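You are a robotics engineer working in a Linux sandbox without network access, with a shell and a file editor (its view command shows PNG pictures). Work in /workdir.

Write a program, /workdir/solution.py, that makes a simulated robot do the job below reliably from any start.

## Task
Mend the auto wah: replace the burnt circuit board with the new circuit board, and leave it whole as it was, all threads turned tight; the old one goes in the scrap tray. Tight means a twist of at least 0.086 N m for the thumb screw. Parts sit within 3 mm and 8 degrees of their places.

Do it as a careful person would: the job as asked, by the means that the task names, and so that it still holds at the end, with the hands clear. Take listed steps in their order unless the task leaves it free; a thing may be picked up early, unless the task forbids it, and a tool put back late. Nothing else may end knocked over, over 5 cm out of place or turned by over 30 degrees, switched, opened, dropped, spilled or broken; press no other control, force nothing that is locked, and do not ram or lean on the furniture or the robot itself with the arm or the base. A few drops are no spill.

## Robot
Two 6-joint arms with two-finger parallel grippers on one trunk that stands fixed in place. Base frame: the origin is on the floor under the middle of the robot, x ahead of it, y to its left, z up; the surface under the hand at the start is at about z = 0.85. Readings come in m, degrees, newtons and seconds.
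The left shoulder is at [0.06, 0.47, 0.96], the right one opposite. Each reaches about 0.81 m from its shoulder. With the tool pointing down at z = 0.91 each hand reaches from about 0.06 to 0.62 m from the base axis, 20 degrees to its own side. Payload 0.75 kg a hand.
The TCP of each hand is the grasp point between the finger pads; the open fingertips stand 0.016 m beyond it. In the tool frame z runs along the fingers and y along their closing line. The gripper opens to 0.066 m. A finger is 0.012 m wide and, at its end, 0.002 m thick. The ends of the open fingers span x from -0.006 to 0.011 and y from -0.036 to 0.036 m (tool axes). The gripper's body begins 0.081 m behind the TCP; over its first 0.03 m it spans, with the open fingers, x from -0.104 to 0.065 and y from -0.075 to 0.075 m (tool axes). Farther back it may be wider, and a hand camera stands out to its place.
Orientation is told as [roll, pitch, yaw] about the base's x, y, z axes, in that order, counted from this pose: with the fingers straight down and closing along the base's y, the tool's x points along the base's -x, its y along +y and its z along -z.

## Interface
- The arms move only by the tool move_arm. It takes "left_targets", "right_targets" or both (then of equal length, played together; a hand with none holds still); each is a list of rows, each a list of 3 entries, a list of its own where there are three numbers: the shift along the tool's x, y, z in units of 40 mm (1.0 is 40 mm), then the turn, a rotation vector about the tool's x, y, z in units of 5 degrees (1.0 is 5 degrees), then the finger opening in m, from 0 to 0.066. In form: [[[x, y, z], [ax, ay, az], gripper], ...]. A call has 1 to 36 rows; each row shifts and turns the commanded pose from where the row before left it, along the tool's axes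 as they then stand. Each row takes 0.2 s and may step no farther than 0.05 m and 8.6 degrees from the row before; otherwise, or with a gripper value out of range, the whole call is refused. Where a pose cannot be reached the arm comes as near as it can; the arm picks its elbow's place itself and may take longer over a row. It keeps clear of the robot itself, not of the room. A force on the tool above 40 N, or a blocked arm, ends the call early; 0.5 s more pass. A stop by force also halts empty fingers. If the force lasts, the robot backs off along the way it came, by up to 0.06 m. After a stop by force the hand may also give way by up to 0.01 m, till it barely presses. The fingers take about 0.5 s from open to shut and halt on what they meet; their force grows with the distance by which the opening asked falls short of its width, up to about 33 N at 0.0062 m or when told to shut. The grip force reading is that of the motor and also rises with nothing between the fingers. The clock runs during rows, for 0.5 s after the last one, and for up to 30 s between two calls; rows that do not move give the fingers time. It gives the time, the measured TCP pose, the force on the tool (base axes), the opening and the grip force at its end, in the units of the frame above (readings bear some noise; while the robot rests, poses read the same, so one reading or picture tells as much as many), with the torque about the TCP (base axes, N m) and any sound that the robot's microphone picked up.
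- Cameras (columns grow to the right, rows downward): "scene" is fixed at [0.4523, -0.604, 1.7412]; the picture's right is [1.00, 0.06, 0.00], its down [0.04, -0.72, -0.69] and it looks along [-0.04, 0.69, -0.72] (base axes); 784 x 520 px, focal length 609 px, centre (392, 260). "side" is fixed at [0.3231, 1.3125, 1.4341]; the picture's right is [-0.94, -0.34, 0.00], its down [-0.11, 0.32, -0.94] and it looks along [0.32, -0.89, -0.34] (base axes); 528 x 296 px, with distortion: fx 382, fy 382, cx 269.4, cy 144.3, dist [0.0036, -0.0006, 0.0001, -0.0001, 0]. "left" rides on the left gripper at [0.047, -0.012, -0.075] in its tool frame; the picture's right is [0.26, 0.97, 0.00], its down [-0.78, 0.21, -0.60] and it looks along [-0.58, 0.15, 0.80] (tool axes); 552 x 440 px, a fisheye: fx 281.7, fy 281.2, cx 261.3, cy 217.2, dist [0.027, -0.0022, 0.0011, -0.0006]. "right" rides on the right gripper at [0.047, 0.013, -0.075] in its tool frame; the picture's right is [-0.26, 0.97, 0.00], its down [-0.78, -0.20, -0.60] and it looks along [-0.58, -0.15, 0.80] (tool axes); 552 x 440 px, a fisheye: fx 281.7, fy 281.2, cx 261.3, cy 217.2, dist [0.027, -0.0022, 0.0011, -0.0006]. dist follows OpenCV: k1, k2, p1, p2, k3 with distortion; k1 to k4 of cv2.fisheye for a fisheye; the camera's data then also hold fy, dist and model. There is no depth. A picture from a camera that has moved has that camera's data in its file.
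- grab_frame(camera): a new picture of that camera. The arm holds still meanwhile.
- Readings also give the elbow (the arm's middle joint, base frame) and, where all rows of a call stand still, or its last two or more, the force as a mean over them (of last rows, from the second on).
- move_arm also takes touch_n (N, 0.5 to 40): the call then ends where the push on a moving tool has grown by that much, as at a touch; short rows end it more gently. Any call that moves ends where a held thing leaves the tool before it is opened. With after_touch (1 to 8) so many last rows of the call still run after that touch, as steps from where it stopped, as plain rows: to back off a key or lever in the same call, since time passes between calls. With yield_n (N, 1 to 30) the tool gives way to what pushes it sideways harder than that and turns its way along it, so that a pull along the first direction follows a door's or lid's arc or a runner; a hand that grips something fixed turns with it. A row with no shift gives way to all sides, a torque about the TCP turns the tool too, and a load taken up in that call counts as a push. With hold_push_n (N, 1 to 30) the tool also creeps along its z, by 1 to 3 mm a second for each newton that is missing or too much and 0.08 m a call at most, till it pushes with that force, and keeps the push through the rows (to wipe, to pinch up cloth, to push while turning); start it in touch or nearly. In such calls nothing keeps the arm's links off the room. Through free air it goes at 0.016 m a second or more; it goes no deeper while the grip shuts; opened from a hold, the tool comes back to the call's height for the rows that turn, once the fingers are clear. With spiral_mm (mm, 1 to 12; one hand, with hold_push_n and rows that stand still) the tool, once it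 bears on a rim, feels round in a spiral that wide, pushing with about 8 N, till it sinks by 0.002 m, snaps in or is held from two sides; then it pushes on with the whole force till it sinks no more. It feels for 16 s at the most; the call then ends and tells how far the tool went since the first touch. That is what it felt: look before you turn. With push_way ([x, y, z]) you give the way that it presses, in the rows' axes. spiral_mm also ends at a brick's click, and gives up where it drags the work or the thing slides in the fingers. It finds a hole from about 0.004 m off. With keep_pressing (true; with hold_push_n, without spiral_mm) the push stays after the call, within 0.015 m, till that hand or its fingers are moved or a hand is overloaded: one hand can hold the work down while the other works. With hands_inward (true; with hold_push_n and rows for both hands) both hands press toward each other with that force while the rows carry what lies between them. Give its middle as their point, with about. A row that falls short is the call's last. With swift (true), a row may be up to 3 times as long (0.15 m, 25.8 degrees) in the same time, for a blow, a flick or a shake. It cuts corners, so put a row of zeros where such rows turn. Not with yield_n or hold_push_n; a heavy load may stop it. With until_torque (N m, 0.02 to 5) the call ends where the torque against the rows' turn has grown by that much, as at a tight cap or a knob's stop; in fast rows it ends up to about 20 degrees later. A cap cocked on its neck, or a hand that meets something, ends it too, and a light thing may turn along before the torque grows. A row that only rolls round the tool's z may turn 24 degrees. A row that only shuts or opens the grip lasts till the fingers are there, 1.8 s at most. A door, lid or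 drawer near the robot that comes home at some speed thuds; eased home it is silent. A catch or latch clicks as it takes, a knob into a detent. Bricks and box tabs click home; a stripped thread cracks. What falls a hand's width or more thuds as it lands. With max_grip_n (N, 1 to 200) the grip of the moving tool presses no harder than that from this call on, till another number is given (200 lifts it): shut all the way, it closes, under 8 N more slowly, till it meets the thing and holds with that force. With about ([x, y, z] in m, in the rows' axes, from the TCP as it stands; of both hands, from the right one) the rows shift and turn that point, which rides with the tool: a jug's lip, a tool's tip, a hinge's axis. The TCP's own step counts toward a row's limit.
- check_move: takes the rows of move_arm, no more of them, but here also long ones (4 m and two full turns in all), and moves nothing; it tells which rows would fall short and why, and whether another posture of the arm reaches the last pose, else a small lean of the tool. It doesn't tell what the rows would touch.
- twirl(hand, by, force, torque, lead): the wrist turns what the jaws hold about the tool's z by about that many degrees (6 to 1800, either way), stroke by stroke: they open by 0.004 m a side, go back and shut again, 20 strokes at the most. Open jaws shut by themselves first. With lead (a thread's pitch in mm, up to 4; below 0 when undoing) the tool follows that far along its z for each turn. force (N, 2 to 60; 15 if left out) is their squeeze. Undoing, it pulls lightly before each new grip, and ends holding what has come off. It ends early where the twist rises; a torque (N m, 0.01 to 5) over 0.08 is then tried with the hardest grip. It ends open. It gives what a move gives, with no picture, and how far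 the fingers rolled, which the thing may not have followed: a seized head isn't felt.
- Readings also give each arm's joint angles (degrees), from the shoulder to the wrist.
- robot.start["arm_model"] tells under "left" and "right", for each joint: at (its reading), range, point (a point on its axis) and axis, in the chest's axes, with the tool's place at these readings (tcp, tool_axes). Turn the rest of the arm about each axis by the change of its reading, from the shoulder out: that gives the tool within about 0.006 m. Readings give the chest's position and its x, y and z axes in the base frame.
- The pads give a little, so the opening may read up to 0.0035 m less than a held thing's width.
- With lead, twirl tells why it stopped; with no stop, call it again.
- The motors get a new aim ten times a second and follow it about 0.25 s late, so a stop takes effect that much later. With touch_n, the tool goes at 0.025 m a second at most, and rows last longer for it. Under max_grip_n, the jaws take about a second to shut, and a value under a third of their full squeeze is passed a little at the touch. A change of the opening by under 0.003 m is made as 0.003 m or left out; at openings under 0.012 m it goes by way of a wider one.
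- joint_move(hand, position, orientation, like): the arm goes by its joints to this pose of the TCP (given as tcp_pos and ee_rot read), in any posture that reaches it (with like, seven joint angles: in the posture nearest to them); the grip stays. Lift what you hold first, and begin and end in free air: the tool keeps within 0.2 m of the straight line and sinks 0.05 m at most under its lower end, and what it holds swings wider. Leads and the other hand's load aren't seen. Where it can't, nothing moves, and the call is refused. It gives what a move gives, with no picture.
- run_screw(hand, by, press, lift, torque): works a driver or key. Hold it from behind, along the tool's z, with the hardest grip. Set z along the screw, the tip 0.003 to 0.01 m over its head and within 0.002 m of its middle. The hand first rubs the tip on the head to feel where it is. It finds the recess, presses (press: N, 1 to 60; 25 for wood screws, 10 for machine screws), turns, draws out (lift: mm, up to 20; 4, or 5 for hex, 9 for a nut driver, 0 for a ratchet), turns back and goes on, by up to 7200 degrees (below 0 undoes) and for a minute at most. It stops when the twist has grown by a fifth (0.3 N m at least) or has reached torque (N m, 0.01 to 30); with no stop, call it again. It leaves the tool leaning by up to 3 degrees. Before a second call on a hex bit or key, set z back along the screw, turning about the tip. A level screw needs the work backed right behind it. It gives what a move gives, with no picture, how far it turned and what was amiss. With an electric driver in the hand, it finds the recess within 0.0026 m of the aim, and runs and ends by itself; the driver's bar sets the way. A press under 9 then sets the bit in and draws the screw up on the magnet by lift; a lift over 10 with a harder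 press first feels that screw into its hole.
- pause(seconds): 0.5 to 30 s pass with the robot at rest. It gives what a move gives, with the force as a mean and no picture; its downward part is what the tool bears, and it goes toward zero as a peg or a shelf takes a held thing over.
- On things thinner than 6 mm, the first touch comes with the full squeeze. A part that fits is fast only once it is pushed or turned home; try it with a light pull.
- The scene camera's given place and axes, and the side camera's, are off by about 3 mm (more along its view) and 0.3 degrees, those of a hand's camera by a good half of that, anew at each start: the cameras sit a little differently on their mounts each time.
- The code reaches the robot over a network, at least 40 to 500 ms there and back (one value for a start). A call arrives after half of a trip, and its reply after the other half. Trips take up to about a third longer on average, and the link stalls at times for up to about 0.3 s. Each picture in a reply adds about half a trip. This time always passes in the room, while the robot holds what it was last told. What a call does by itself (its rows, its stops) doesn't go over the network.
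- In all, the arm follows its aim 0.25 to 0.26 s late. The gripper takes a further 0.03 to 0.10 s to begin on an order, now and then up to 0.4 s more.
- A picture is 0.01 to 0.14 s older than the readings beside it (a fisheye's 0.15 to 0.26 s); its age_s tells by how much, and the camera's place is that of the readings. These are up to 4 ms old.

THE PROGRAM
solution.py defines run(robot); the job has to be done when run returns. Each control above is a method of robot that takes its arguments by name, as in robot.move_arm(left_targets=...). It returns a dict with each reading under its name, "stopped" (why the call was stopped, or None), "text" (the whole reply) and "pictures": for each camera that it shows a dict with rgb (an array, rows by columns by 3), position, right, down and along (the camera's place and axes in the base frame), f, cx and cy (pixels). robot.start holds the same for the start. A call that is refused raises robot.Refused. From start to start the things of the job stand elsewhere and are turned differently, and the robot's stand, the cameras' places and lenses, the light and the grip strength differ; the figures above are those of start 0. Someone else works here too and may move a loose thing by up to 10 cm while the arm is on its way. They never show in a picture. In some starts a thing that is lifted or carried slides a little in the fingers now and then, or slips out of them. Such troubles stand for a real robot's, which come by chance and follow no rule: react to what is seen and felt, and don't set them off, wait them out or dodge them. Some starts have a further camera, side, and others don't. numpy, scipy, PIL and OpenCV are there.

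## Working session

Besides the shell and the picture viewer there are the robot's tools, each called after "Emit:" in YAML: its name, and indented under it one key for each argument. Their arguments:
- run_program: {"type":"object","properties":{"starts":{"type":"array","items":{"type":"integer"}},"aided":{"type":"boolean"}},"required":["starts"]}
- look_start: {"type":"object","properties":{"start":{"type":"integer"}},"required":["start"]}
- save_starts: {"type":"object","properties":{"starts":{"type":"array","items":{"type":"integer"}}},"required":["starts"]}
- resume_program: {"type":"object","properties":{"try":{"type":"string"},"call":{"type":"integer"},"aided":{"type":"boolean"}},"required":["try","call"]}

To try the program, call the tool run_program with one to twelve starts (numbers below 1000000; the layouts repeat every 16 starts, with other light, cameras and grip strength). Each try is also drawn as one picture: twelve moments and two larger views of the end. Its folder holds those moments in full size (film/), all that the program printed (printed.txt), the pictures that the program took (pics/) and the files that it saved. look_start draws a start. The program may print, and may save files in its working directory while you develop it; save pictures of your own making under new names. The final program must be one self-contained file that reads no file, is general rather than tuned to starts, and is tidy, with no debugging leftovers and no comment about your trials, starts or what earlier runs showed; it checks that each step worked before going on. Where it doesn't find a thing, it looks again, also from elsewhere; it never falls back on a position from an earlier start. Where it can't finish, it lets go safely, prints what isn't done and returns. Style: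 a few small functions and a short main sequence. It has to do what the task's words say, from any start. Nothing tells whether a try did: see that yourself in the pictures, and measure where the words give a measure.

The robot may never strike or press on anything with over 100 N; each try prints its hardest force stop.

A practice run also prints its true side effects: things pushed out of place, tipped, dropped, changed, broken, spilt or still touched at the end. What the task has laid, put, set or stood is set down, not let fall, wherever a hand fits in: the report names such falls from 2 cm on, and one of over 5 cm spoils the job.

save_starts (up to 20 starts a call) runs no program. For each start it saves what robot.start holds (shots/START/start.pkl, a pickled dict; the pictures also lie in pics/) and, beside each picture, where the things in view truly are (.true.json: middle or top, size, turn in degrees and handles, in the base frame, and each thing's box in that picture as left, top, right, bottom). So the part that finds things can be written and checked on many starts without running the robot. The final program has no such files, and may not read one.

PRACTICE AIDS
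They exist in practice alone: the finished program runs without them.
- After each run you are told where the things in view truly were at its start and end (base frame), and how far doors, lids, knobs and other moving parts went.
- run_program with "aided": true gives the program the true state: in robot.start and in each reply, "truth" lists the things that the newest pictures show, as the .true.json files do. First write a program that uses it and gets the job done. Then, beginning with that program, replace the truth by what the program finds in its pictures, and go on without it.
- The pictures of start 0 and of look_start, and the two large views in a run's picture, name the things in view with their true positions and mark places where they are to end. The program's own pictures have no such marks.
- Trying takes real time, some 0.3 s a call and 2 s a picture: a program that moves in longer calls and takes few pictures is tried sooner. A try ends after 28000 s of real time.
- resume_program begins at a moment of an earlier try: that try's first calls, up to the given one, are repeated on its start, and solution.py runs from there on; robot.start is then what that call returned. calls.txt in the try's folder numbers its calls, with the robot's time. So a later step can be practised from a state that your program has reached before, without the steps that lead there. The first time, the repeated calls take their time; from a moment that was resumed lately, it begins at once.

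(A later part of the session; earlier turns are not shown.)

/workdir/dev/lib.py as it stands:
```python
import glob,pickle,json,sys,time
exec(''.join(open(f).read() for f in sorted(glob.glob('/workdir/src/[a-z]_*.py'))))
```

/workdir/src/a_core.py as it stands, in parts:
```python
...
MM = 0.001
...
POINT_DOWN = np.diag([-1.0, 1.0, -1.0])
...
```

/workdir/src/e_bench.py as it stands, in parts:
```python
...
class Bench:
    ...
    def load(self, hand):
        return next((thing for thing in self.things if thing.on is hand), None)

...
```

Emit:
run_program:
  starts: [9,3]
  aided: true

```text
start 9: the program ran to its end; ended at 152 s after 122 calls; force stops 0; side effects: none; picture: runs/021_start9/film.png
truly, at the start (base frame, m): new circuit board middle [0.284, -0.008, 0.859], turned -92.0 degrees; back plate middle [0.36, 0.17, 0.912], turned -90.0 degrees; thumb screw middle [0.36, 0.221, 0.91], turned -90.0 degrees; thumb screw middle [0.36, 0.119, 0.91], turned -90.0 degrees; wah scrap top [0.422, -0.024, 0.854], turned -95.0 degrees; wah pedal case middle [0.36, 0.17, 0.883], turned -90.0 degrees; scrap tray middle [0.422, -0.024, 0.864], turned -95.0 degrees; test button middle [0.614, 0.262, 0.887], slid to -0.0 (shut 0.0, open 0.004); nine-volt battery middle [0.585, 0.035, 0.874], turned -117.0 degrees; nine-volt battery middle [0.6, 0.13, 0.874], turned -98.0 degrees; battery tester middle [0.63, 0.24, 0.865], turned -90.0 degrees; tip tinner tin lid middle [0.59, 0.43, 0.865], turned -90.0 degrees; tip tinner tin middle [0.59, 0.43, 0.857], turned -90.0 degrees; guitar pick middle [0.546, 0.477, 0.851], turned 21.0 degrees; nine-volt battery middle [0.645, 0.095, 0.874], turned -56.0 degrees; spare pickup middle [0.619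, -0.068, 0.859], turned -70.0 degrees
truly, at the end (base frame, m): new circuit board middle [0.284, -0.008, 0.859], turned -92.0 degrees; back plate middle [0.36, 0.17, 0.912], turned -90.0 degrees; thumb screw middle [0.36, 0.221, 0.91], turned -90.0 degrees; thumb screw middle [0.36, 0.119, 0.91], turned -90.0 degrees; wah scrap top [0.422, -0.024, 0.854], turned -95.0 degrees; wah pedal case middle [0.36, 0.17, 0.883], turned -90.0 degrees; scrap tray middle [0.422, -0.024, 0.864], turned -95.0 degrees; nine-volt battery middle [0.6, 0.13, 0.874], turned -98.0 degrees; nine-volt battery middle [0.585, 0.035, 0.874], turned -117.0 degrees; test button middle [0.614, 0.262, 0.887], slid to -0.0 (shut 0.0, open 0.004); battery tester middle [0.63, 0.24, 0.865], turned -90.0 degrees; nine-volt battery middle [0.645, 0.095, 0.874], turned -56.0 degrees; spare pickup middle [0.619, -0.068, 0.859], turned -70.0 degrees; tip tinner tin lid middle [0.59, 0.43, 0.865], turned -90.0 degrees; tip tinner tin middle [0.59, 0.43, 0.857], turned -90.0 degrees; guitar pick middle [0.546, 0.477, 0.851], turned 21.0 degrees
truly, parts that move: test button slides from 0 (shut) to 4 (open) mm: -0 at the start, -0 to -0 on the way, -0 at the end

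start 3: the program ran to its end; ended at 118 s after 122 calls; force stops 0; side effects: none; picture: runs/021_start3/film.png
truly, at the start (base frame, m): new circuit board middle [0.289, -0.105, 0.859], turned -79.0 degrees; back plate middle [0.36, 0.07, 0.912], turned -90.0 degrees; thumb screw middle [0.36, 0.121, 0.91], turned -90.0 degrees; thumb screw middle [0.36, 0.019, 0.91], turned -90.0 degrees; wah scrap top [0.434, -0.112, 0.854], turned -72.0 degrees; wah pedal case middle [0.36, 0.07, 0.883], turned -90.0 degrees; scrap tray middle [0.434, -0.112, 0.864], turned -72.0 degrees; nine-volt battery middle [0.585, -0.065, 0.874], turned -117.0 degrees; test button middle [0.614, 0.162, 0.887], slid to -0.0 (shut 0.0, open 0.004); nine-volt battery middle [0.6, 0.03, 0.874], turned -98.0 degrees; battery tester middle [0.63, 0.14, 0.865], turned -90.0 degrees; tip tinner tin lid middle [0.59, 0.33, 0.865], turned -90.0 degrees; nine-volt battery middle [0.645, -0.005, 0.874], turned -56.0 degrees
truly, at the end (base frame, m): new circuit board middle [0.289, -0.105, 0.859], turned -79.0 degrees; back plate middle [0.36, 0.07, 0.912], turned -90.0 degrees; thumb screw middle [0.36, 0.121, 0.91], turned -90.0 degrees; thumb screw middle [0.36, 0.019, 0.91], turned -90.0 degrees; wah scrap top [0.434, -0.112, 0.854], turned -72.0 degrees; wah pedal case middle [0.36, 0.07, 0.883], turned -90.0 degrees; test button middle [0.614, 0.162, 0.887], slid to -0.0 (shut 0.0, open 0.004); nine-volt battery middle [0.6, 0.03, 0.874], turned -98.0 degrees; battery tester middle [0.63, 0.14, 0.865], turned -90.0 degrees; scrap tray middle [0.434, -0.112, 0.864], turned -72.0 degrees; tip tinner tin lid middle [0.59, 0.33, 0.865], turned -90.0 degrees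; tip tinner tin middle [0.59, 0.33, 0.857], turned -90.0 degrees; guitar pick middle [0.546, 0.377, 0.851], turned 21.0 degrees; nine-volt battery middle [0.585, -0.065, 0.874], turned -117.0 degrees; nine-volt battery middle [0.645, -0.005, 0.874], turned -56.0 degrees; desoldering wick middle [0.669, 0.299, 0.854], turned -75.0 degrees
truly, parts that move: test button slides from 0 (shut) to 4 (open) mm: -0 at the start, -0 to -0 on the way, -0 at the end
```

```bash
cd /workdir; paste <(grep -v "mount\|miss" runs/021_start9/log.txt | sed 's/\] \[[-0-9., ]*\]$/]/; s/  */ /g' | cut -c1-78 ) <(grep -v "mount\|miss" runs/021_start3/log.txt | sed 's/^[^[]*//; s/\] \[.*$/]/; s/  */ /g' | cut -c1-60) | column -t -s$'\t'
```

```text
bash: column: command not found
```

```bash
cd /workdir && cat > dev/rec.py <<'EOF'
import pickle,sys,numpy as np
recs=[pickle.load(open(f'/workdir/runs/{r}/rec.pkl','rb')) for r in sys.argv[1:]]
for rows in zip(*recs):
    j,by,n=rows[0][:3]
    print(j,'%5.2f'%by,n,' | '.join(' '.join('%5.2f'%x if abs(x)>0.035 else '    .' for x in r[3]) for r in rows))
EOF
python3 dev/rec.py 021_start9 021_start3
```

```text
4  0.10 1     .  0.07  0.25  0.07 -0.12  0.07 |     .     .  0.19     . -0.18     .
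4  0.10 1     .  0.06  0.12 -0.07 -0.11     . |     .     .  0.27     . -0.26     .
4  0.10 1     .     .  0.05     . -0.04     . |     .  0.27  0.06     .  0.52     .
4  0.10 1     .     .  0.08     . -0.07     . |     .     .     .     .     .     .
4  0.10 1     .  0.21     .     .  0.66     . |     .     .     .     .     .     .
4  0.10 1     .  0.07 -0.08  0.07  0.09 -0.04 |     .     .     .     .     .     .
4  0.10 1     .     .     .     .     .     . |     .  0.05 -0.06  0.07  0.08 -0.04
4  0.10 1     .     .     .     .     .     . |     .     .     .     .     .     .
4  0.10 1     .     .     . -0.07  0.08  0.04 |     .  0.04 -0.04 -0.07  0.07     .
4  0.10 1     .     .  0.04     .  0.11     . |     .     .  0.09     . -0.06  0.11
4 -0.10 1     .     .  0.04  0.07     .     . |     .     .     .  0.07  0.05 -0.04
4 -0.10 1     .     .     .     .     .     . |     .     .  0.06     .     .     .
4 -0.10 1     .     .     .     .     .     . |     .     .     . -0.07  0.06  0.04
4 -0.10 1     .     .     . -0.07 -0.23  0.05 |     .     .     .     .     .     .
4 -0.10 1     .  0.04 -0.06     .     .     . |     .     .  0.04     .     .     .
4 -0.10 1     .     .     .     .     .     . |     .  0.05 -0.07  0.07  0.10 -0.04
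4 -0.10 1     .     . -0.04     .     .     . |     . -0.06  0.08     . -0.31     .
4 -0.10 1     .     .     .     .     .     . |     .     .     .     .     .     .
4 -0.10 1     .     .     .  0.07 -0.22     . |     .     .     .     .     .     .
4 -0.10 1     .     .     .     .     .     . |     .     . -0.04     .     .     .
3  0.10 1     .     .     .     .     .     . |     .  0.04 -0.08     .  0.04     .
3  0.10 1     .     .     .     . -0.15     . |     .     .  0.07     . -0.19     .
3  0.10 1     .     . -0.04     .     .     . |     .     .     .     .     .     .
3  0.10 1     .     .     .     .     .     . |     .     .     .     .     .     .
3  0.10 1     .     .     .  0.29     .     . |     .  0.04 -0.06  0.43     .  0.10
3  0.10 1     .     .     .     .     .     . |     .     .     .     .     .     .
3  0.10 1     .     .     .     .     .     . |     .     .     .     .     .  0.21
3  0.10 1  0.04  0.09 -0.11  0.29     .     . |     .     .  0.04  0.29     .  0.04
3  0.10 1     .     .     .     .     .     . |     .     .     .     .     .     .
3  0.10 1     .     .     .     .     .     . |     .     .     .     .     .     .
3 -0.10 1     .     .     .     .     .     . |     .     .     .     .     .     .
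3 -0.10 1     .     .     .     .     .     . |     .     .     .     .     .     .
3 -0.10 1     .     .     .     .     .     . |     .     .     .     .     .     .
3 -0.10 1     .     .     .     .     .     . |     .     . -0.04     .     .     .
3 -0.10 1     .     .     .     .     .     . |     .     .  0.06 -0.07 -0.10     .
3 -0.10 1 -0.06     .     . -0.15     . -0.14 |     .     .     .     .     .     .
3 -0.10 1     .     .     .     .     .  0.10 |     .  0.04 -0.04 -0.07  0.07     .
3 -0.10 1     .     .     .     .     .     . |     .     .     .     .     .     .
3 -0.10 1     .     .     .     .     .     . |     .     . -0.06 -0.15  0.04 -0.48
3 -0.10 1     .     .  0.06     .     .     . |     .     .     .     .     .     .
0  0.08 1  0.06     .     . -0.29     . -0.18 |     .     .     .     .     .     .
0  0.08 1     .     .     .     .     .     . |     .     .     .     .     .     .
0  0.08 1  0.04     .     .     .     .  0.04 |     .     .     .     .     .     .
0  0.08 1     .     .     .     .     .     . |     .     .     .     .     .     .
0  0.08 1  0.19     .     .     .     .     . |  0.12     .  0.04 -0.14     .  0.25
0  0.08 1     .     .     .     .     .     . |     .     .     .     .     . -0.09
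0  0.08 1  0.14     .     .     .     .  0.14 |  0.17     .  0.07     . -0.08     .
0  0.08 1  0.06  0.07 -0.05     . -0.30 -0.24 |  0.07     .     .     .     .     .
0  0.08 1     .     .     .     .     .     . |     .     .     .     .     .     .
0  0.08 1  0.17     .  0.04     . -0.04     . |  0.20     . -0.10     .  0.08  0.10
0 -0.08 1     .     .  0.05     . -0.04     . |     .     .     .     .     .     .
0 -0.08 1     .     .     . -0.14     .  0.04 |     .     .     .     .     .     .
0 -0.08 1     .     .     .     .     .     . |     .     .     .     .     .     .
0 -0.08 1     .     .     .     .     .     . |     .     .     .     .     .     .
0 -0.08 1     .     .  0.04     .     .     . |     .     .     .     .     .     .
0 -0.08 1 -0.15     .     .     .     . -0.15 |     .     .     .     .     .     .
0 -0.08 1     .  0.05 -0.07 -0.21  0.10  0.34 | -0.14     .  0.05 -0.14     .  0.09
0 -0.08 1     .     .  0.09     . -0.06  0.11 |     .     .     .     .     .     .
0 -0.08 1     .     .     .     .     .     . | -0.07     .     .     .     .     .
0 -0.08 1 -0.29     .     .  0.14     .     . | -0.13     .     .     .     .     .
1  0.20 1 -0.13 -0.07  0.17  0.14 -0.10  0.04 |     .     .     .     .     .     .
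1  0.20 1     .     .  0.04     .     .     . |     .     .  0.11     . -0.24     .
1  0.20 1     .     .     .     .     .     . |     .  0.15  0.04 -0.14  0.09     .
1  0.20 1     .  0.42 -0.08     .  0.08     . |     .  0.11  0.09     . -0.06     .
1  0.20 1     .  0.10 -0.07     .  0.25     . |     .  0.26 -0.11  0.07  0.06 -0.13
1  0.20 1     .     .     .     . -0.16     . |     .     .  0.06     . -0.33     .
1  0.20 1     .  0.26     .     . -0.15     . |     .  0.41 -0.08 -0.07  0.31     .
1  0.20 1     .  0.08  0.06     .  0.15     . |  0.04  0.11  0.07     . -0.04  0.04
1  0.20 1     .  0.23     .     . -0.36     . |     .     .  0.05     . -0.21     .
1  0.20 1     .  0.42 -0.06     .  0.20     . |     .  0.48 -0.07     .  0.29  0.08
1  0.20 1     .     .  0.13     . -0.27     . |     .  0.07     .  0.07     . -0.05
1  0.20 1     .  0.32     .     .  0.24     . |     .     .  0.08 -0.07 -0.17  0.04
1  0.20 1     .     .  0.07     . -0.08     . | -0.05  0.52     .  0.07  0.25 -0.08
1  0.20 1     .  0.47 -0.06     .  0.29  0.11 |  0.04  0.06     . -0.07     .  0.05
1 -0.20 1 -0.04  0.05 -0.05 -0.15  0.14     . |     .     .     .     .     .     .
1 -0.20 1     .     .     .     . -0.16 -0.09 |     .     .     .     . -0.26 -0.08
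1 -0.20 1     .     .     .     .     .     . | -0.09  0.04     .     .     . -0.09
1 -0.20 1     .     . -0.06 -0.07  0.29  0.04 | -0.04  0.04 -0.08  0.07  0.25 -0.06
1 -0.20 1     .     . -0.04  0.08 -0.33  0.11 |     . -0.05  0.05     . -0.14  0.29
1 -0.20 1     . -0.05  0.06  0.06 -0.08 -0.14 |     .     .     .     .     .     .
1 -0.20 1     .     . -0.06     .  0.19  0.12 |     . -0.05  0.06     .  0.13     .
1 -0.20 1     . -0.08  0.08     . -0.14     . |     .     . -0.08 -0.07     .  0.05
1 -0.20 1     . -0.23 -0.10 -0.08  0.12 -0.08 |     . -0.06  0.04  0.07 -0.05 -0.04
1 -0.20 1     .     . -0.06     .  0.06     . |     . -0.14     .     .     .     .
1 -0.20 1     . -0.27  0.05 -0.07     .  0.04 |     . -0.27     . -0.07  0.07  0.05
1 -0.20 1     . -0.09     .  0.07     .     . |     . -0.13     .     .     .     .
1 -0.20 1     . -0.50     .  0.07 -0.14     . |     .     . -0.15     .  0.31     .
1 -0.20 1     .     .     .     .     .     . | -0.05 -0.67 -0.06  0.07 -0.33 -0.04
4  1.00 1     . -0.26  0.16     .  0.38     . |     . -0.07  0.09 -0.07  0.76     .
4  0.50 1     .     . -0.08     .  0.61     . |     .     . -0.04     .  0.35     .
4 -1.00 1     . -0.06     . -0.07 -0.18     . |     .     .     .     . -0.30     .
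4 -0.50 1     .  0.05 -0.16  0.14 -0.32 -0.04 |     .     . -0.07     . -0.22     .
4  0.70 1     . -0.06     . -0.14  0.18     . |     .     .     .     .     .     .
4 -0.70 1     . -0.04     . -0.07 -0.19     . |     .     . -0.05  0.07 -0.28     .
4  1.00 5 -0.04 -0.04     .  0.14  0.33 -0.08 |     . -0.07  0.17     .  0.18     .
4  0.50 5  0.07     .     . -0.07  0.41  0.07 |     . -0.05     .  0.07  0.67     .
4 -1.00 5     .     . -0.11     . -0.46     . |     .     . -0.05     . -0.26     .
4 -0.50 5     . -0.09  0.04     . -0.23     . |     . -0.04     .     . -0.51     .
4  0.70 5     .     .     .  0.07  0.11 -0.04 |     . -0.04     .     .  0.19     .
4 -0.70 5     .     . -0.06  0.07 -0.16     . |     .     .  0.11     . -0.80     .
3  1.00 1     . -0.04  0.09  0.72 -0.34 -0.05 |     . -0.07  0.08  0.51 -0.09     .
3  0.50 1     .     . -0.04  0.43     . -0.07 |     .  0.05 -0.11  0.51  0.13     .
3 -1.00 1     . -0.08  0.04 -0.72 -0.09     . |     . -0.04  0.06 -0.43  0.12     .
3 -0.50 1     .     .     . -0.15     . -0.08 |     . -0.07  0.10 -0.72     .  0.04
3  0.70 1     .     .     .  0.29     .  0.05 | -0.06  0.05 -0.08  0.43     . -0.05
3 -0.70 1     .     .     . -0.51 -0.10     . |     . -0.04     . -0.07 -0.05  0.04
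3  1.00 5     .     .  0.14  0.65 -0.19 -0.05 |     . -0.04     .  0.43  0.05 -0.09
3  0.50 5     . -0.11  0.14  0.36 -0.10  0.04 |     .  0.04 -0.11  0.72  0.07  0.09
3 -1.00 5     .  0.07 -0.15 -0.65  0.44 -0.08 |     .     . -0.05 -0.80 -0.14 -0.07
3 -0.50 5     . -0.09  0.10 -0.15 -0.29     . |     . -0.07  0.10 -0.43 -0.17     .
3  0.70 5     .     .     .     .     .     . |  0.05     .     . -0.07  0.10  0.06
3 -0.70 5     .     . -0.10 -0.43  0.11  0.20 | -0.04     .     .  0.07  0.09 -0.05
1  2.20 1     .  1.29     .  0.15 -0.19 -0.07 |     .  1.30     .     .  0.12     .
1  0.50 1  0.06  0.59     . -0.07  0.19  0.05 |     .  0.39  0.10 -0.21 -0.14  0.06
1 -2.20 1     . -0.62     .  0.07     .     . |     . -0.20 -0.07     .  0.28     .
1 -0.50 1 -0.05 -0.49  0.11 -0.08     . -0.12 |     . -0.81  0.07     . -0.24     .
1  2.20 6     .  0.45  0.11  0.08 -0.21  0.06 |     .  0.54  0.17     . -0.14     .
1  0.50 6     .  0.57 -0.06 -0.07  0.27     . |     .  0.41     .     .     .     .
1 -2.20 6     . -0.74 -0.05  0.14 -0.20     . |     . -0.29 -0.12     .  0.40     .
1 -0.50 6  0.04 -0.39  0.04 -0.14  0.21  0.08 |     . -0.81     . -0.07 -0.25 -0.04
```

```bash
cd /workdir && cat > dev/rec2.py <<'EOF'
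exec(open('/workdir/dev/lib.py').read())
recs=[pickle.load(open(f'/workdir/runs/{r}/rec.pkl','rb')) for r in sys.argv[1:]]
e=lambda f:Rotation.from_matrix(f[:3,:3]@POINT_DOWN).as_euler('xyz',degrees=True)
for rows in list(zip(*recs))[:88]:
    j,by,n=rows[0][:3]
    print(j,'%5.2f'%by,' || '.join('%5.2f %5.2f %5.2f'%tuple(e(r[5]))+' r %4.1f %4.1f %4.1f'%tuple(e(r[4]))+' d %4.1f %4.1f %4.1f'%tuple((r[4]-r[5])[:3,3]/MM) for r in rows))
EOF
python3 dev/rec2.py 021_start9 021_start3
```

```text
4  0.10  0.04 -0.05  0.20 r  0.3  0.3  0.3 d -0.4  0.9  0.0 || -0.03  0.02  0.20 r  0.1  0.1 -0.2 d -0.5  0.7  1.9
4  0.10  0.11  0.02  0.20 r  0.4  0.3  0.3 d -0.1  0.8 -1.1 ||  0.04  0.09  0.20 r  0.1  0.1 -0.2 d -0.5  0.5  0.6
4  0.10  0.19  0.09  0.20 r  0.4  0.3  0.3 d  0.0  0.6 -1.3 ||  0.11  0.16  0.20 r  0.7  0.7 -0.2 d -1.8  1.7 -1.8
4  0.10  0.26  0.16  0.20 r  0.4  0.3  0.3 d  0.2  0.4 -1.6 ||  0.18  0.23  0.20 r  0.7  0.7 -0.2 d -1.4  1.4 -1.8
4  0.10  0.33  0.23  0.20 r  1.0  0.9  0.3 d -1.2  1.7 -3.1 ||  0.25  0.30  0.20 r  0.7  0.7 -0.2 d -1.2  1.2 -1.8
4  0.10  0.40  0.30  0.20 r  1.0  1.0  0.3 d -0.9  1.3 -3.2 ||  0.32  0.38  0.20 r  0.7  0.7 -0.2 d -0.9  0.9 -1.8
4  0.10  0.47  0.37  0.20 r  1.0  1.0  0.3 d -0.7  1.1 -3.2 ||  0.40  0.45  0.20 r  0.7  0.8 -0.2 d -0.7  0.7 -1.9
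4  0.10  0.54  0.44  0.20 r  1.0  1.0  0.3 d -0.4  0.8 -3.3 ||  0.47  0.52  0.20 r  0.7  0.8 -0.2 d -0.5  0.4 -2.0
4  0.10  0.61  0.51  0.20 r  1.1  1.0  0.3 d -0.3  0.7 -3.3 ||  0.54  0.59  0.20 r  0.8  0.8 -0.2 d -0.3  0.3 -2.1
4  0.10  0.68  0.58  0.20 r  1.2  1.1  0.3 d -0.5  0.9 -3.4 ||  0.61  0.66  0.20 r  0.8  0.8 -0.1 d -0.2  0.1 -2.3
4 -0.10  0.61  0.51  0.20 r  1.2  1.2  0.3 d -1.0  1.2 -3.6 ||  0.54  0.59  0.20 r  0.8  0.9 -0.1 d -0.6  0.5 -2.5
4 -0.10  0.54  0.44  0.20 r  1.2  1.2  0.3 d -1.2  1.4 -3.6 ||  0.47  0.52  0.20 r  0.8  0.9 -0.1 d -0.9  0.8 -2.6
4 -0.10  0.47  0.37  0.20 r  1.2  1.2  0.3 d -1.5  1.7 -3.5 ||  0.40  0.45  0.20 r  0.9  0.9 -0.1 d -1.3  1.2 -2.7
4 -0.10  0.40  0.30  0.20 r  1.1  1.0  0.3 d -1.2  1.4 -3.6 ||  0.32  0.38  0.20 r  0.9  0.9 -0.1 d -1.5  1.4 -2.7
4 -0.10  0.33  0.23  0.20 r  1.1  1.0  0.3 d -1.4  1.5 -3.6 ||  0.25  0.30  0.20 r  0.9  0.9 -0.1 d -1.9  1.8 -2.7
4 -0.10  0.26  0.16  0.20 r  1.1  1.0  0.3 d -1.6  1.7 -3.6 ||  0.18  0.23  0.20 r  0.9  1.0 -0.1 d -2.1  2.0 -2.7
4 -0.10  0.19  0.09  0.20 r  1.1  1.0  0.3 d -1.8  1.9 -3.6 ||  0.11  0.16  0.20 r  0.7  0.8 -0.1 d -1.9  1.6 -2.7
4 -0.10  0.11  0.02  0.20 r  1.1  1.0  0.3 d -2.0  2.0 -3.6 ||  0.04  0.09  0.20 r  0.7  0.8 -0.1 d -2.2  1.9 -2.7
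4 -0.10  0.04 -0.05  0.20 r  0.9  0.9  0.3 d -1.8  1.7 -3.6 || -0.03  0.02  0.20 r  0.7  0.8 -0.1 d -2.4  2.1 -2.8
4 -0.10 -0.03 -0.12  0.20 r  0.9  0.9  0.3 d -2.1  2.0 -3.6 || -0.10 -0.05  0.20 r  0.7  0.8 -0.1 d -2.6  2.3 -2.8
3  0.10 -0.10 -0.05  0.22 r  0.9  0.9  0.3 d -1.8  2.1 -3.6 || -0.17  0.02  0.22 r  0.7  0.8 -0.1 d -2.2  2.3 -2.7
3  0.10 -0.17  0.02  0.24 r  0.8  0.8  0.3 d -1.3  2.1 -3.6 || -0.24  0.09  0.24 r  0.6  0.7 -0.1 d -1.7  2.4 -2.9
3  0.10 -0.23  0.09  0.26 r  0.8  0.8  0.3 d -1.0  2.2 -3.6 || -0.31  0.16  0.26 r  0.6  0.7 -0.1 d -1.5  2.6 -2.9
3  0.10 -0.30  0.16  0.28 r  0.8  0.8  0.3 d -0.7  2.4 -3.6 || -0.38  0.23  0.28 r  0.6  0.7 -0.1 d -1.2  2.8 -2.9
3  0.10 -0.37  0.23  0.30 r  0.6  1.0  0.4 d -1.1  2.2 -3.4 || -0.45  0.30  0.30 r  0.3  1.0  0.1 d -1.8  2.0 -2.9
3  0.10 -0.44  0.30  0.32 r  0.6  1.0  0.4 d -0.9  2.3 -3.4 || -0.52  0.37  0.32 r  0.3  1.0  0.1 d -1.4  2.2 -2.9
3  0.10 -0.51  0.37  0.33 r  0.6  1.0  0.4 d -0.6  2.5 -3.4 || -0.58  0.44  0.34 r  0.3  1.0  0.3 d -1.2  2.3 -2.8
3  0.10 -0.58  0.44  0.35 r  0.4  1.2  0.4 d -1.0  1.6 -3.5 || -0.65  0.51  0.35 r  0.1  1.2  0.4 d -1.7  2.0 -2.9
3  0.10 -0.65  0.51  0.37 r  0.4  1.2  0.4 d -0.7  1.8 -3.5 || -0.72  0.58  0.37 r  0.1  1.2  0.4 d -1.4  2.2 -2.9
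3  0.10 -0.72  0.58  0.39 r  0.4  1.2  0.4 d -0.5  2.0 -3.6 || -0.79  0.65  0.39 r  0.1  1.2  0.4 d -1.2  2.5 -2.9
3 -0.10 -0.65  0.51  0.37 r  0.4  1.2  0.4 d -0.7  1.7 -3.6 || -0.72  0.58  0.37 r  0.1  1.2  0.4 d -1.4  2.1 -2.9
3 -0.10 -0.58  0.44  0.35 r  0.4  1.2  0.4 d -1.0  1.4 -3.7 || -0.65  0.51  0.35 r  0.1  1.2  0.4 d -1.7  1.9 -3.0
3 -0.10 -0.51  0.37  0.33 r  0.4  1.2  0.4 d -1.2  1.1 -3.7 || -0.58  0.44  0.34 r  0.1  1.2  0.4 d -1.9  1.6 -2.9
3 -0.10 -0.44  0.30  0.32 r  0.4  1.2  0.4 d -1.4  0.8 -3.7 || -0.52  0.37  0.32 r  0.1  1.2  0.4 d -2.0  1.3 -2.9
3 -0.10 -0.37  0.23  0.30 r  0.4  1.2  0.4 d -1.6  0.5 -3.8 || -0.45  0.30  0.30 r  0.1  1.1  0.4 d -2.0  1.3 -3.0
3 -0.10 -0.30  0.16  0.28 r  0.5  1.1  0.3 d -1.1  0.9 -3.8 || -0.38  0.23  0.28 r  0.1  1.1  0.4 d -2.2  1.0 -3.0
3 -0.10 -0.23  0.09  0.26 r  0.5  1.1  0.4 d -1.4  0.7 -3.9 || -0.31  0.16  0.26 r  0.2  1.1  0.4 d -2.5  0.9 -3.1
3 -0.10 -0.17  0.02  0.24 r  0.5  1.1  0.4 d -1.6  0.5 -4.0 || -0.24  0.09  0.24 r  0.2  1.1  0.4 d -2.6  0.7 -3.2
3 -0.10 -0.10 -0.05  0.22 r  0.5  1.1  0.4 d -1.8  0.2 -4.0 || -0.17  0.02  0.22 r  0.3  1.0 -0.1 d -2.3  0.7 -3.1
3 -0.10 -0.03 -0.12  0.20 r  0.5  1.1  0.4 d -2.2  0.1 -4.1 || -0.10 -0.05  0.20 r  0.3  1.0 -0.1 d -2.4  0.6 -3.2
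0  0.08 -0.03 -0.12  0.12 r  0.7  0.9  0.1 d -1.4  0.9 -4.2 || -0.10 -0.05  0.12 r  0.3  1.0 -0.1 d -1.9  1.0 -3.2
0  0.08 -0.03 -0.12  0.04 r  0.7  0.9  0.1 d -1.0  1.4 -4.2 || -0.10 -0.05  0.04 r  0.3  1.0 -0.1 d -1.5  1.5 -3.2
0  0.08 -0.03 -0.12 -0.04 r  0.7  0.9  0.1 d -0.7  1.6 -4.3 || -0.10 -0.05 -0.04 r  0.3  1.0 -0.1 d -1.0  2.0 -3.3
0  0.08 -0.03 -0.12 -0.12 r  0.7  0.9  0.1 d -0.3  2.0 -4.3 || -0.10 -0.05 -0.12 r  0.3  1.0 -0.1 d -0.6  2.5 -3.3
0  0.08 -0.03 -0.12 -0.20 r  0.7  0.9 -0.1 d -0.8  1.3 -4.3 || -0.10 -0.05 -0.20 r  0.4  0.9  0.0 d -0.5  2.6 -3.4
0  0.08 -0.03 -0.12 -0.28 r  0.7  0.9 -0.1 d -0.5  1.7 -4.4 || -0.10 -0.05 -0.28 r  0.4  0.9 -0.1 d -0.2  3.0 -3.5
0  0.08 -0.03 -0.12 -0.36 r  0.7  0.9 -0.1 d -0.9  1.5 -4.2 || -0.10 -0.05 -0.36 r  0.4  0.9 -0.3 d -0.7  2.6 -3.9
0  0.08 -0.03 -0.12 -0.44 r  0.5  0.7 -0.4 d  0.1  0.7 -4.5 || -0.10 -0.05 -0.44 r  0.4  0.9 -0.4 d -0.7  2.6 -3.8
0  0.08 -0.03 -0.12 -0.52 r  0.5  0.7 -0.4 d  0.6  1.2 -4.6 || -0.10 -0.05 -0.52 r  0.4  0.9 -0.4 d -0.2  3.1 -3.8
0  0.08 -0.03 -0.12 -0.60 r  0.5  0.7 -0.6 d  0.0  0.7 -4.8 || -0.10 -0.05 -0.60 r  0.4  0.9 -0.5 d -0.8  2.3 -3.4
0 -0.08 -0.03 -0.12 -0.52 r  0.5  0.7 -0.6 d -0.5  0.3 -5.0 || -0.10 -0.05 -0.52 r  0.4  0.9 -0.5 d -1.2  1.9 -3.4
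0 -0.08 -0.03 -0.12 -0.44 r  0.6  0.6 -0.6 d -0.7  0.1 -5.1 || -0.10 -0.05 -0.44 r  0.4  0.9 -0.5 d -1.7  1.4 -3.5
0 -0.08 -0.03 -0.12 -0.36 r  0.6  0.6 -0.6 d -1.1 -0.3 -5.0 || -0.10 -0.05 -0.36 r  0.4  0.9 -0.5 d -2.1  1.0 -3.5
0 -0.08 -0.03 -0.12 -0.28 r  0.6  0.6 -0.6 d -1.6 -0.8 -5.0 || -0.10 -0.05 -0.28 r  0.4  0.9 -0.5 d -2.6  0.5 -3.5
0 -0.08 -0.03 -0.12 -0.20 r  0.6  0.6 -0.6 d -2.0 -1.1 -5.1 || -0.10 -0.05 -0.20 r  0.4  0.9 -0.5 d -3.0  0.1 -3.6
0 -0.08 -0.03 -0.12 -0.12 r  0.6  0.6 -0.6 d -1.7 -0.6 -4.9 || -0.10 -0.05 -0.12 r  0.4  0.9 -0.5 d -3.4 -0.3 -3.5
0 -0.08 -0.03 -0.12 -0.04 r  0.8  0.5 -0.3 d -1.6 -0.6 -4.9 || -0.10 -0.05 -0.04 r  0.5  0.8 -0.3 d -2.8  0.4 -3.5
0 -0.08 -0.03 -0.12  0.04 r  0.8  0.5 -0.2 d -2.3 -0.9 -5.1 || -0.10 -0.05  0.04 r  0.5  0.8 -0.3 d -3.2  0.1 -3.6
0 -0.08 -0.03 -0.12  0.12 r  0.8  0.5 -0.2 d -2.6 -1.2 -5.1 || -0.10 -0.05  0.12 r  0.5  0.8 -0.2 d -3.1 -0.1 -3.8
0 -0.08 -0.03 -0.12  0.20 r  0.7  0.6  0.1 d -1.8 -0.4 -5.1 || -0.10 -0.05  0.20 r  0.5  0.8 -0.1 d -2.9  0.2 -3.8
1  0.20  0.11  0.02  0.20 r  0.6  0.7  0.3 d -1.7  0.3 -3.8 ||  0.04  0.09  0.20 r  0.5  0.8 -0.1 d -2.7  0.2 -2.3
1  0.20  0.26  0.16  0.20 r  0.6  0.7  0.3 d -1.8  0.4 -2.2 ||  0.18  0.23  0.20 r  0.4  0.7 -0.1 d -2.5 -0.1 -1.2
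1  0.20  0.40  0.30  0.20 r  0.6  0.7  0.3 d -1.7  0.4 -0.8 ||  0.33  0.37  0.20 r  0.7  0.8 -0.1 d -2.5  0.6 -1.1
1  0.20  0.54  0.44  0.20 r  0.9  1.0  0.3 d -1.5  0.5 -2.1 ||  0.47  0.51  0.20 r  0.8  0.9 -0.1 d -2.5  0.9 -0.8
1  0.20  0.68  0.58  0.20 r  1.1  1.2  0.3 d -2.1  0.7 -0.9 ||  0.61  0.66  0.21 r  0.9  1.1 -0.2 d -2.4  0.6 -0.7
1  0.20  0.83  0.72  0.20 r  1.0  1.1  0.3 d -1.7  0.4  0.6 ||  0.75  0.80  0.21 r  0.7  0.9 -0.2 d -1.7  0.1  0.7
1  0.20  0.97  0.86  0.21 r  1.1  1.2  0.3 d -1.3  0.3 -0.1 ||  0.89  0.94  0.21 r  1.2  1.3 -0.2 d -2.1  0.7 -0.6
1  0.20  1.11  1.00  0.21 r  1.3  1.4  0.3 d -1.9  0.8  0.6 ||  1.04  1.08  0.21 r  1.3  1.4 -0.2 d -2.5  0.6 -0.2
1  0.20  1.25  1.14  0.21 r  1.2  1.3  0.3 d -0.9  0.0  0.4 ||  1.18  1.22  0.21 r  1.2  1.3 -0.2 d -2.1  0.3  1.0
1  0.20  1.39  1.29  0.21 r  1.6  1.7  0.3 d -1.2  0.3 -1.0 ||  1.32  1.36  0.22 r  1.7  1.8 -0.1 d -2.5  0.8 -0.8
1  0.20  1.54  1.43  0.22 r  1.5  1.6  0.3 d -0.9  0.0 -0.1 ||  1.46  1.50  0.22 r  1.7  1.9 -0.1 d -2.5  0.8  0.4
1  0.20  1.68  1.57  0.22 r  1.9  2.0  0.3 d -1.6  0.6 -1.1 ||  1.61  1.64  0.23 r  1.7  1.8 -0.1 d -2.3  0.7  1.3
1  0.20  1.82  1.71  0.23 r  1.9  2.0  0.3 d -1.6  0.7  0.1 ||  1.75  1.78  0.23 r  2.2  2.4 -0.1 d -2.9  1.5 -1.2
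1  0.20  1.96  1.85  0.23 r  2.4  2.5  0.4 d -2.3  1.0 -1.7 ||  1.89  1.92  0.23 r  2.3  2.4 -0.1 d -2.9  1.4 -0.1
1 -0.20  1.82  1.71  0.23 r  2.6  2.5  0.4 d -2.0  1.9 -3.4 ||  1.75  1.78  0.23 r  2.3  2.4 -0.1 d -3.0  1.5 -1.9
1 -0.20  1.68  1.57  0.22 r  2.5  2.4  0.3 d -1.7  1.6 -5.1 ||  1.61  1.64  0.23 r  2.1  2.2 -0.2 d -2.4  0.8 -3.4
1 -0.20  1.54  1.43  0.22 r  2.5  2.4  0.3 d -1.7  1.6 -6.6 ||  1.46  1.50  0.22 r  2.1  2.2 -0.2 d -1.8  1.2 -5.1
1 -0.20  1.39  1.29  0.21 r  2.7  2.5  0.3 d -2.2  2.2 -7.7 ||  1.32  1.36  0.22 r  2.2  2.4 -0.2 d -2.1  1.6 -6.6
1 -0.20  1.25  1.14  0.21 r  2.4  2.3  0.4 d -1.6  1.0 -9.3 ||  1.18  1.22  0.21 r  2.1  2.3  0.1 d -2.0  1.5 -8.1
1 -0.20  1.11  1.00  0.21 r  2.3  2.3  0.3 d -1.6  1.0 -10.8 ||  1.04  1.08  0.21 r  2.1  2.3  0.1 d -1.9  1.5 -9.6
1 -0.20  0.97  0.86  0.21 r  2.4  2.4  0.4 d -2.0  1.1 -12.2 ||  0.90  0.94  0.21 r  2.2  2.4  0.1 d -2.4  2.0 -11.1
1 -0.20  0.83  0.72  0.20 r  2.3  2.3  0.4 d -1.9  1.0 -13.5 ||  0.75  0.79  0.21 r  2.2  2.3  0.1 d -2.1  1.7 -12.4
1 -0.20  0.68  0.58  0.20 r  2.2  2.1  0.3 d -1.6  1.1 -12.8 ||  0.61  0.65  0.21 r  2.1  2.3  0.1 d -2.1  1.7 -13.7
1 -0.20  0.54  0.44  0.20 r  2.2  2.1  0.3 d -1.6  1.0 -14.1 ||  0.47  0.51  0.20 r  2.0  2.2  0.1 d -1.9  1.8 -14.1
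1 -0.20  0.40  0.30  0.20 r  2.1  1.9  0.3 d -1.7  1.2 -13.8 ||  0.33  0.37  0.20 r  1.9  2.0  0.1 d -2.0  1.9 -13.5
1 -0.20  0.26  0.16  0.20 r  2.0  1.9  0.3 d -1.8  1.2 -14.6 ||  0.19  0.23  0.20 r  1.8  1.9  0.1 d -2.0  1.8 -14.0
1 -0.20  0.11  0.02  0.20 r  1.5  1.5  0.3 d -1.4  0.8 -12.3 ||  0.04  0.09  0.20 r  1.9  2.0  0.1 d -2.2  2.1 -14.7
1 -0.20 -0.03 -0.12  0.20 r  1.5  1.5  0.3 d -1.5  0.8 -13.7 || -0.10 -0.05  0.20 r  1.1  1.3  0.1 d -1.0  1.1 -10.8
```

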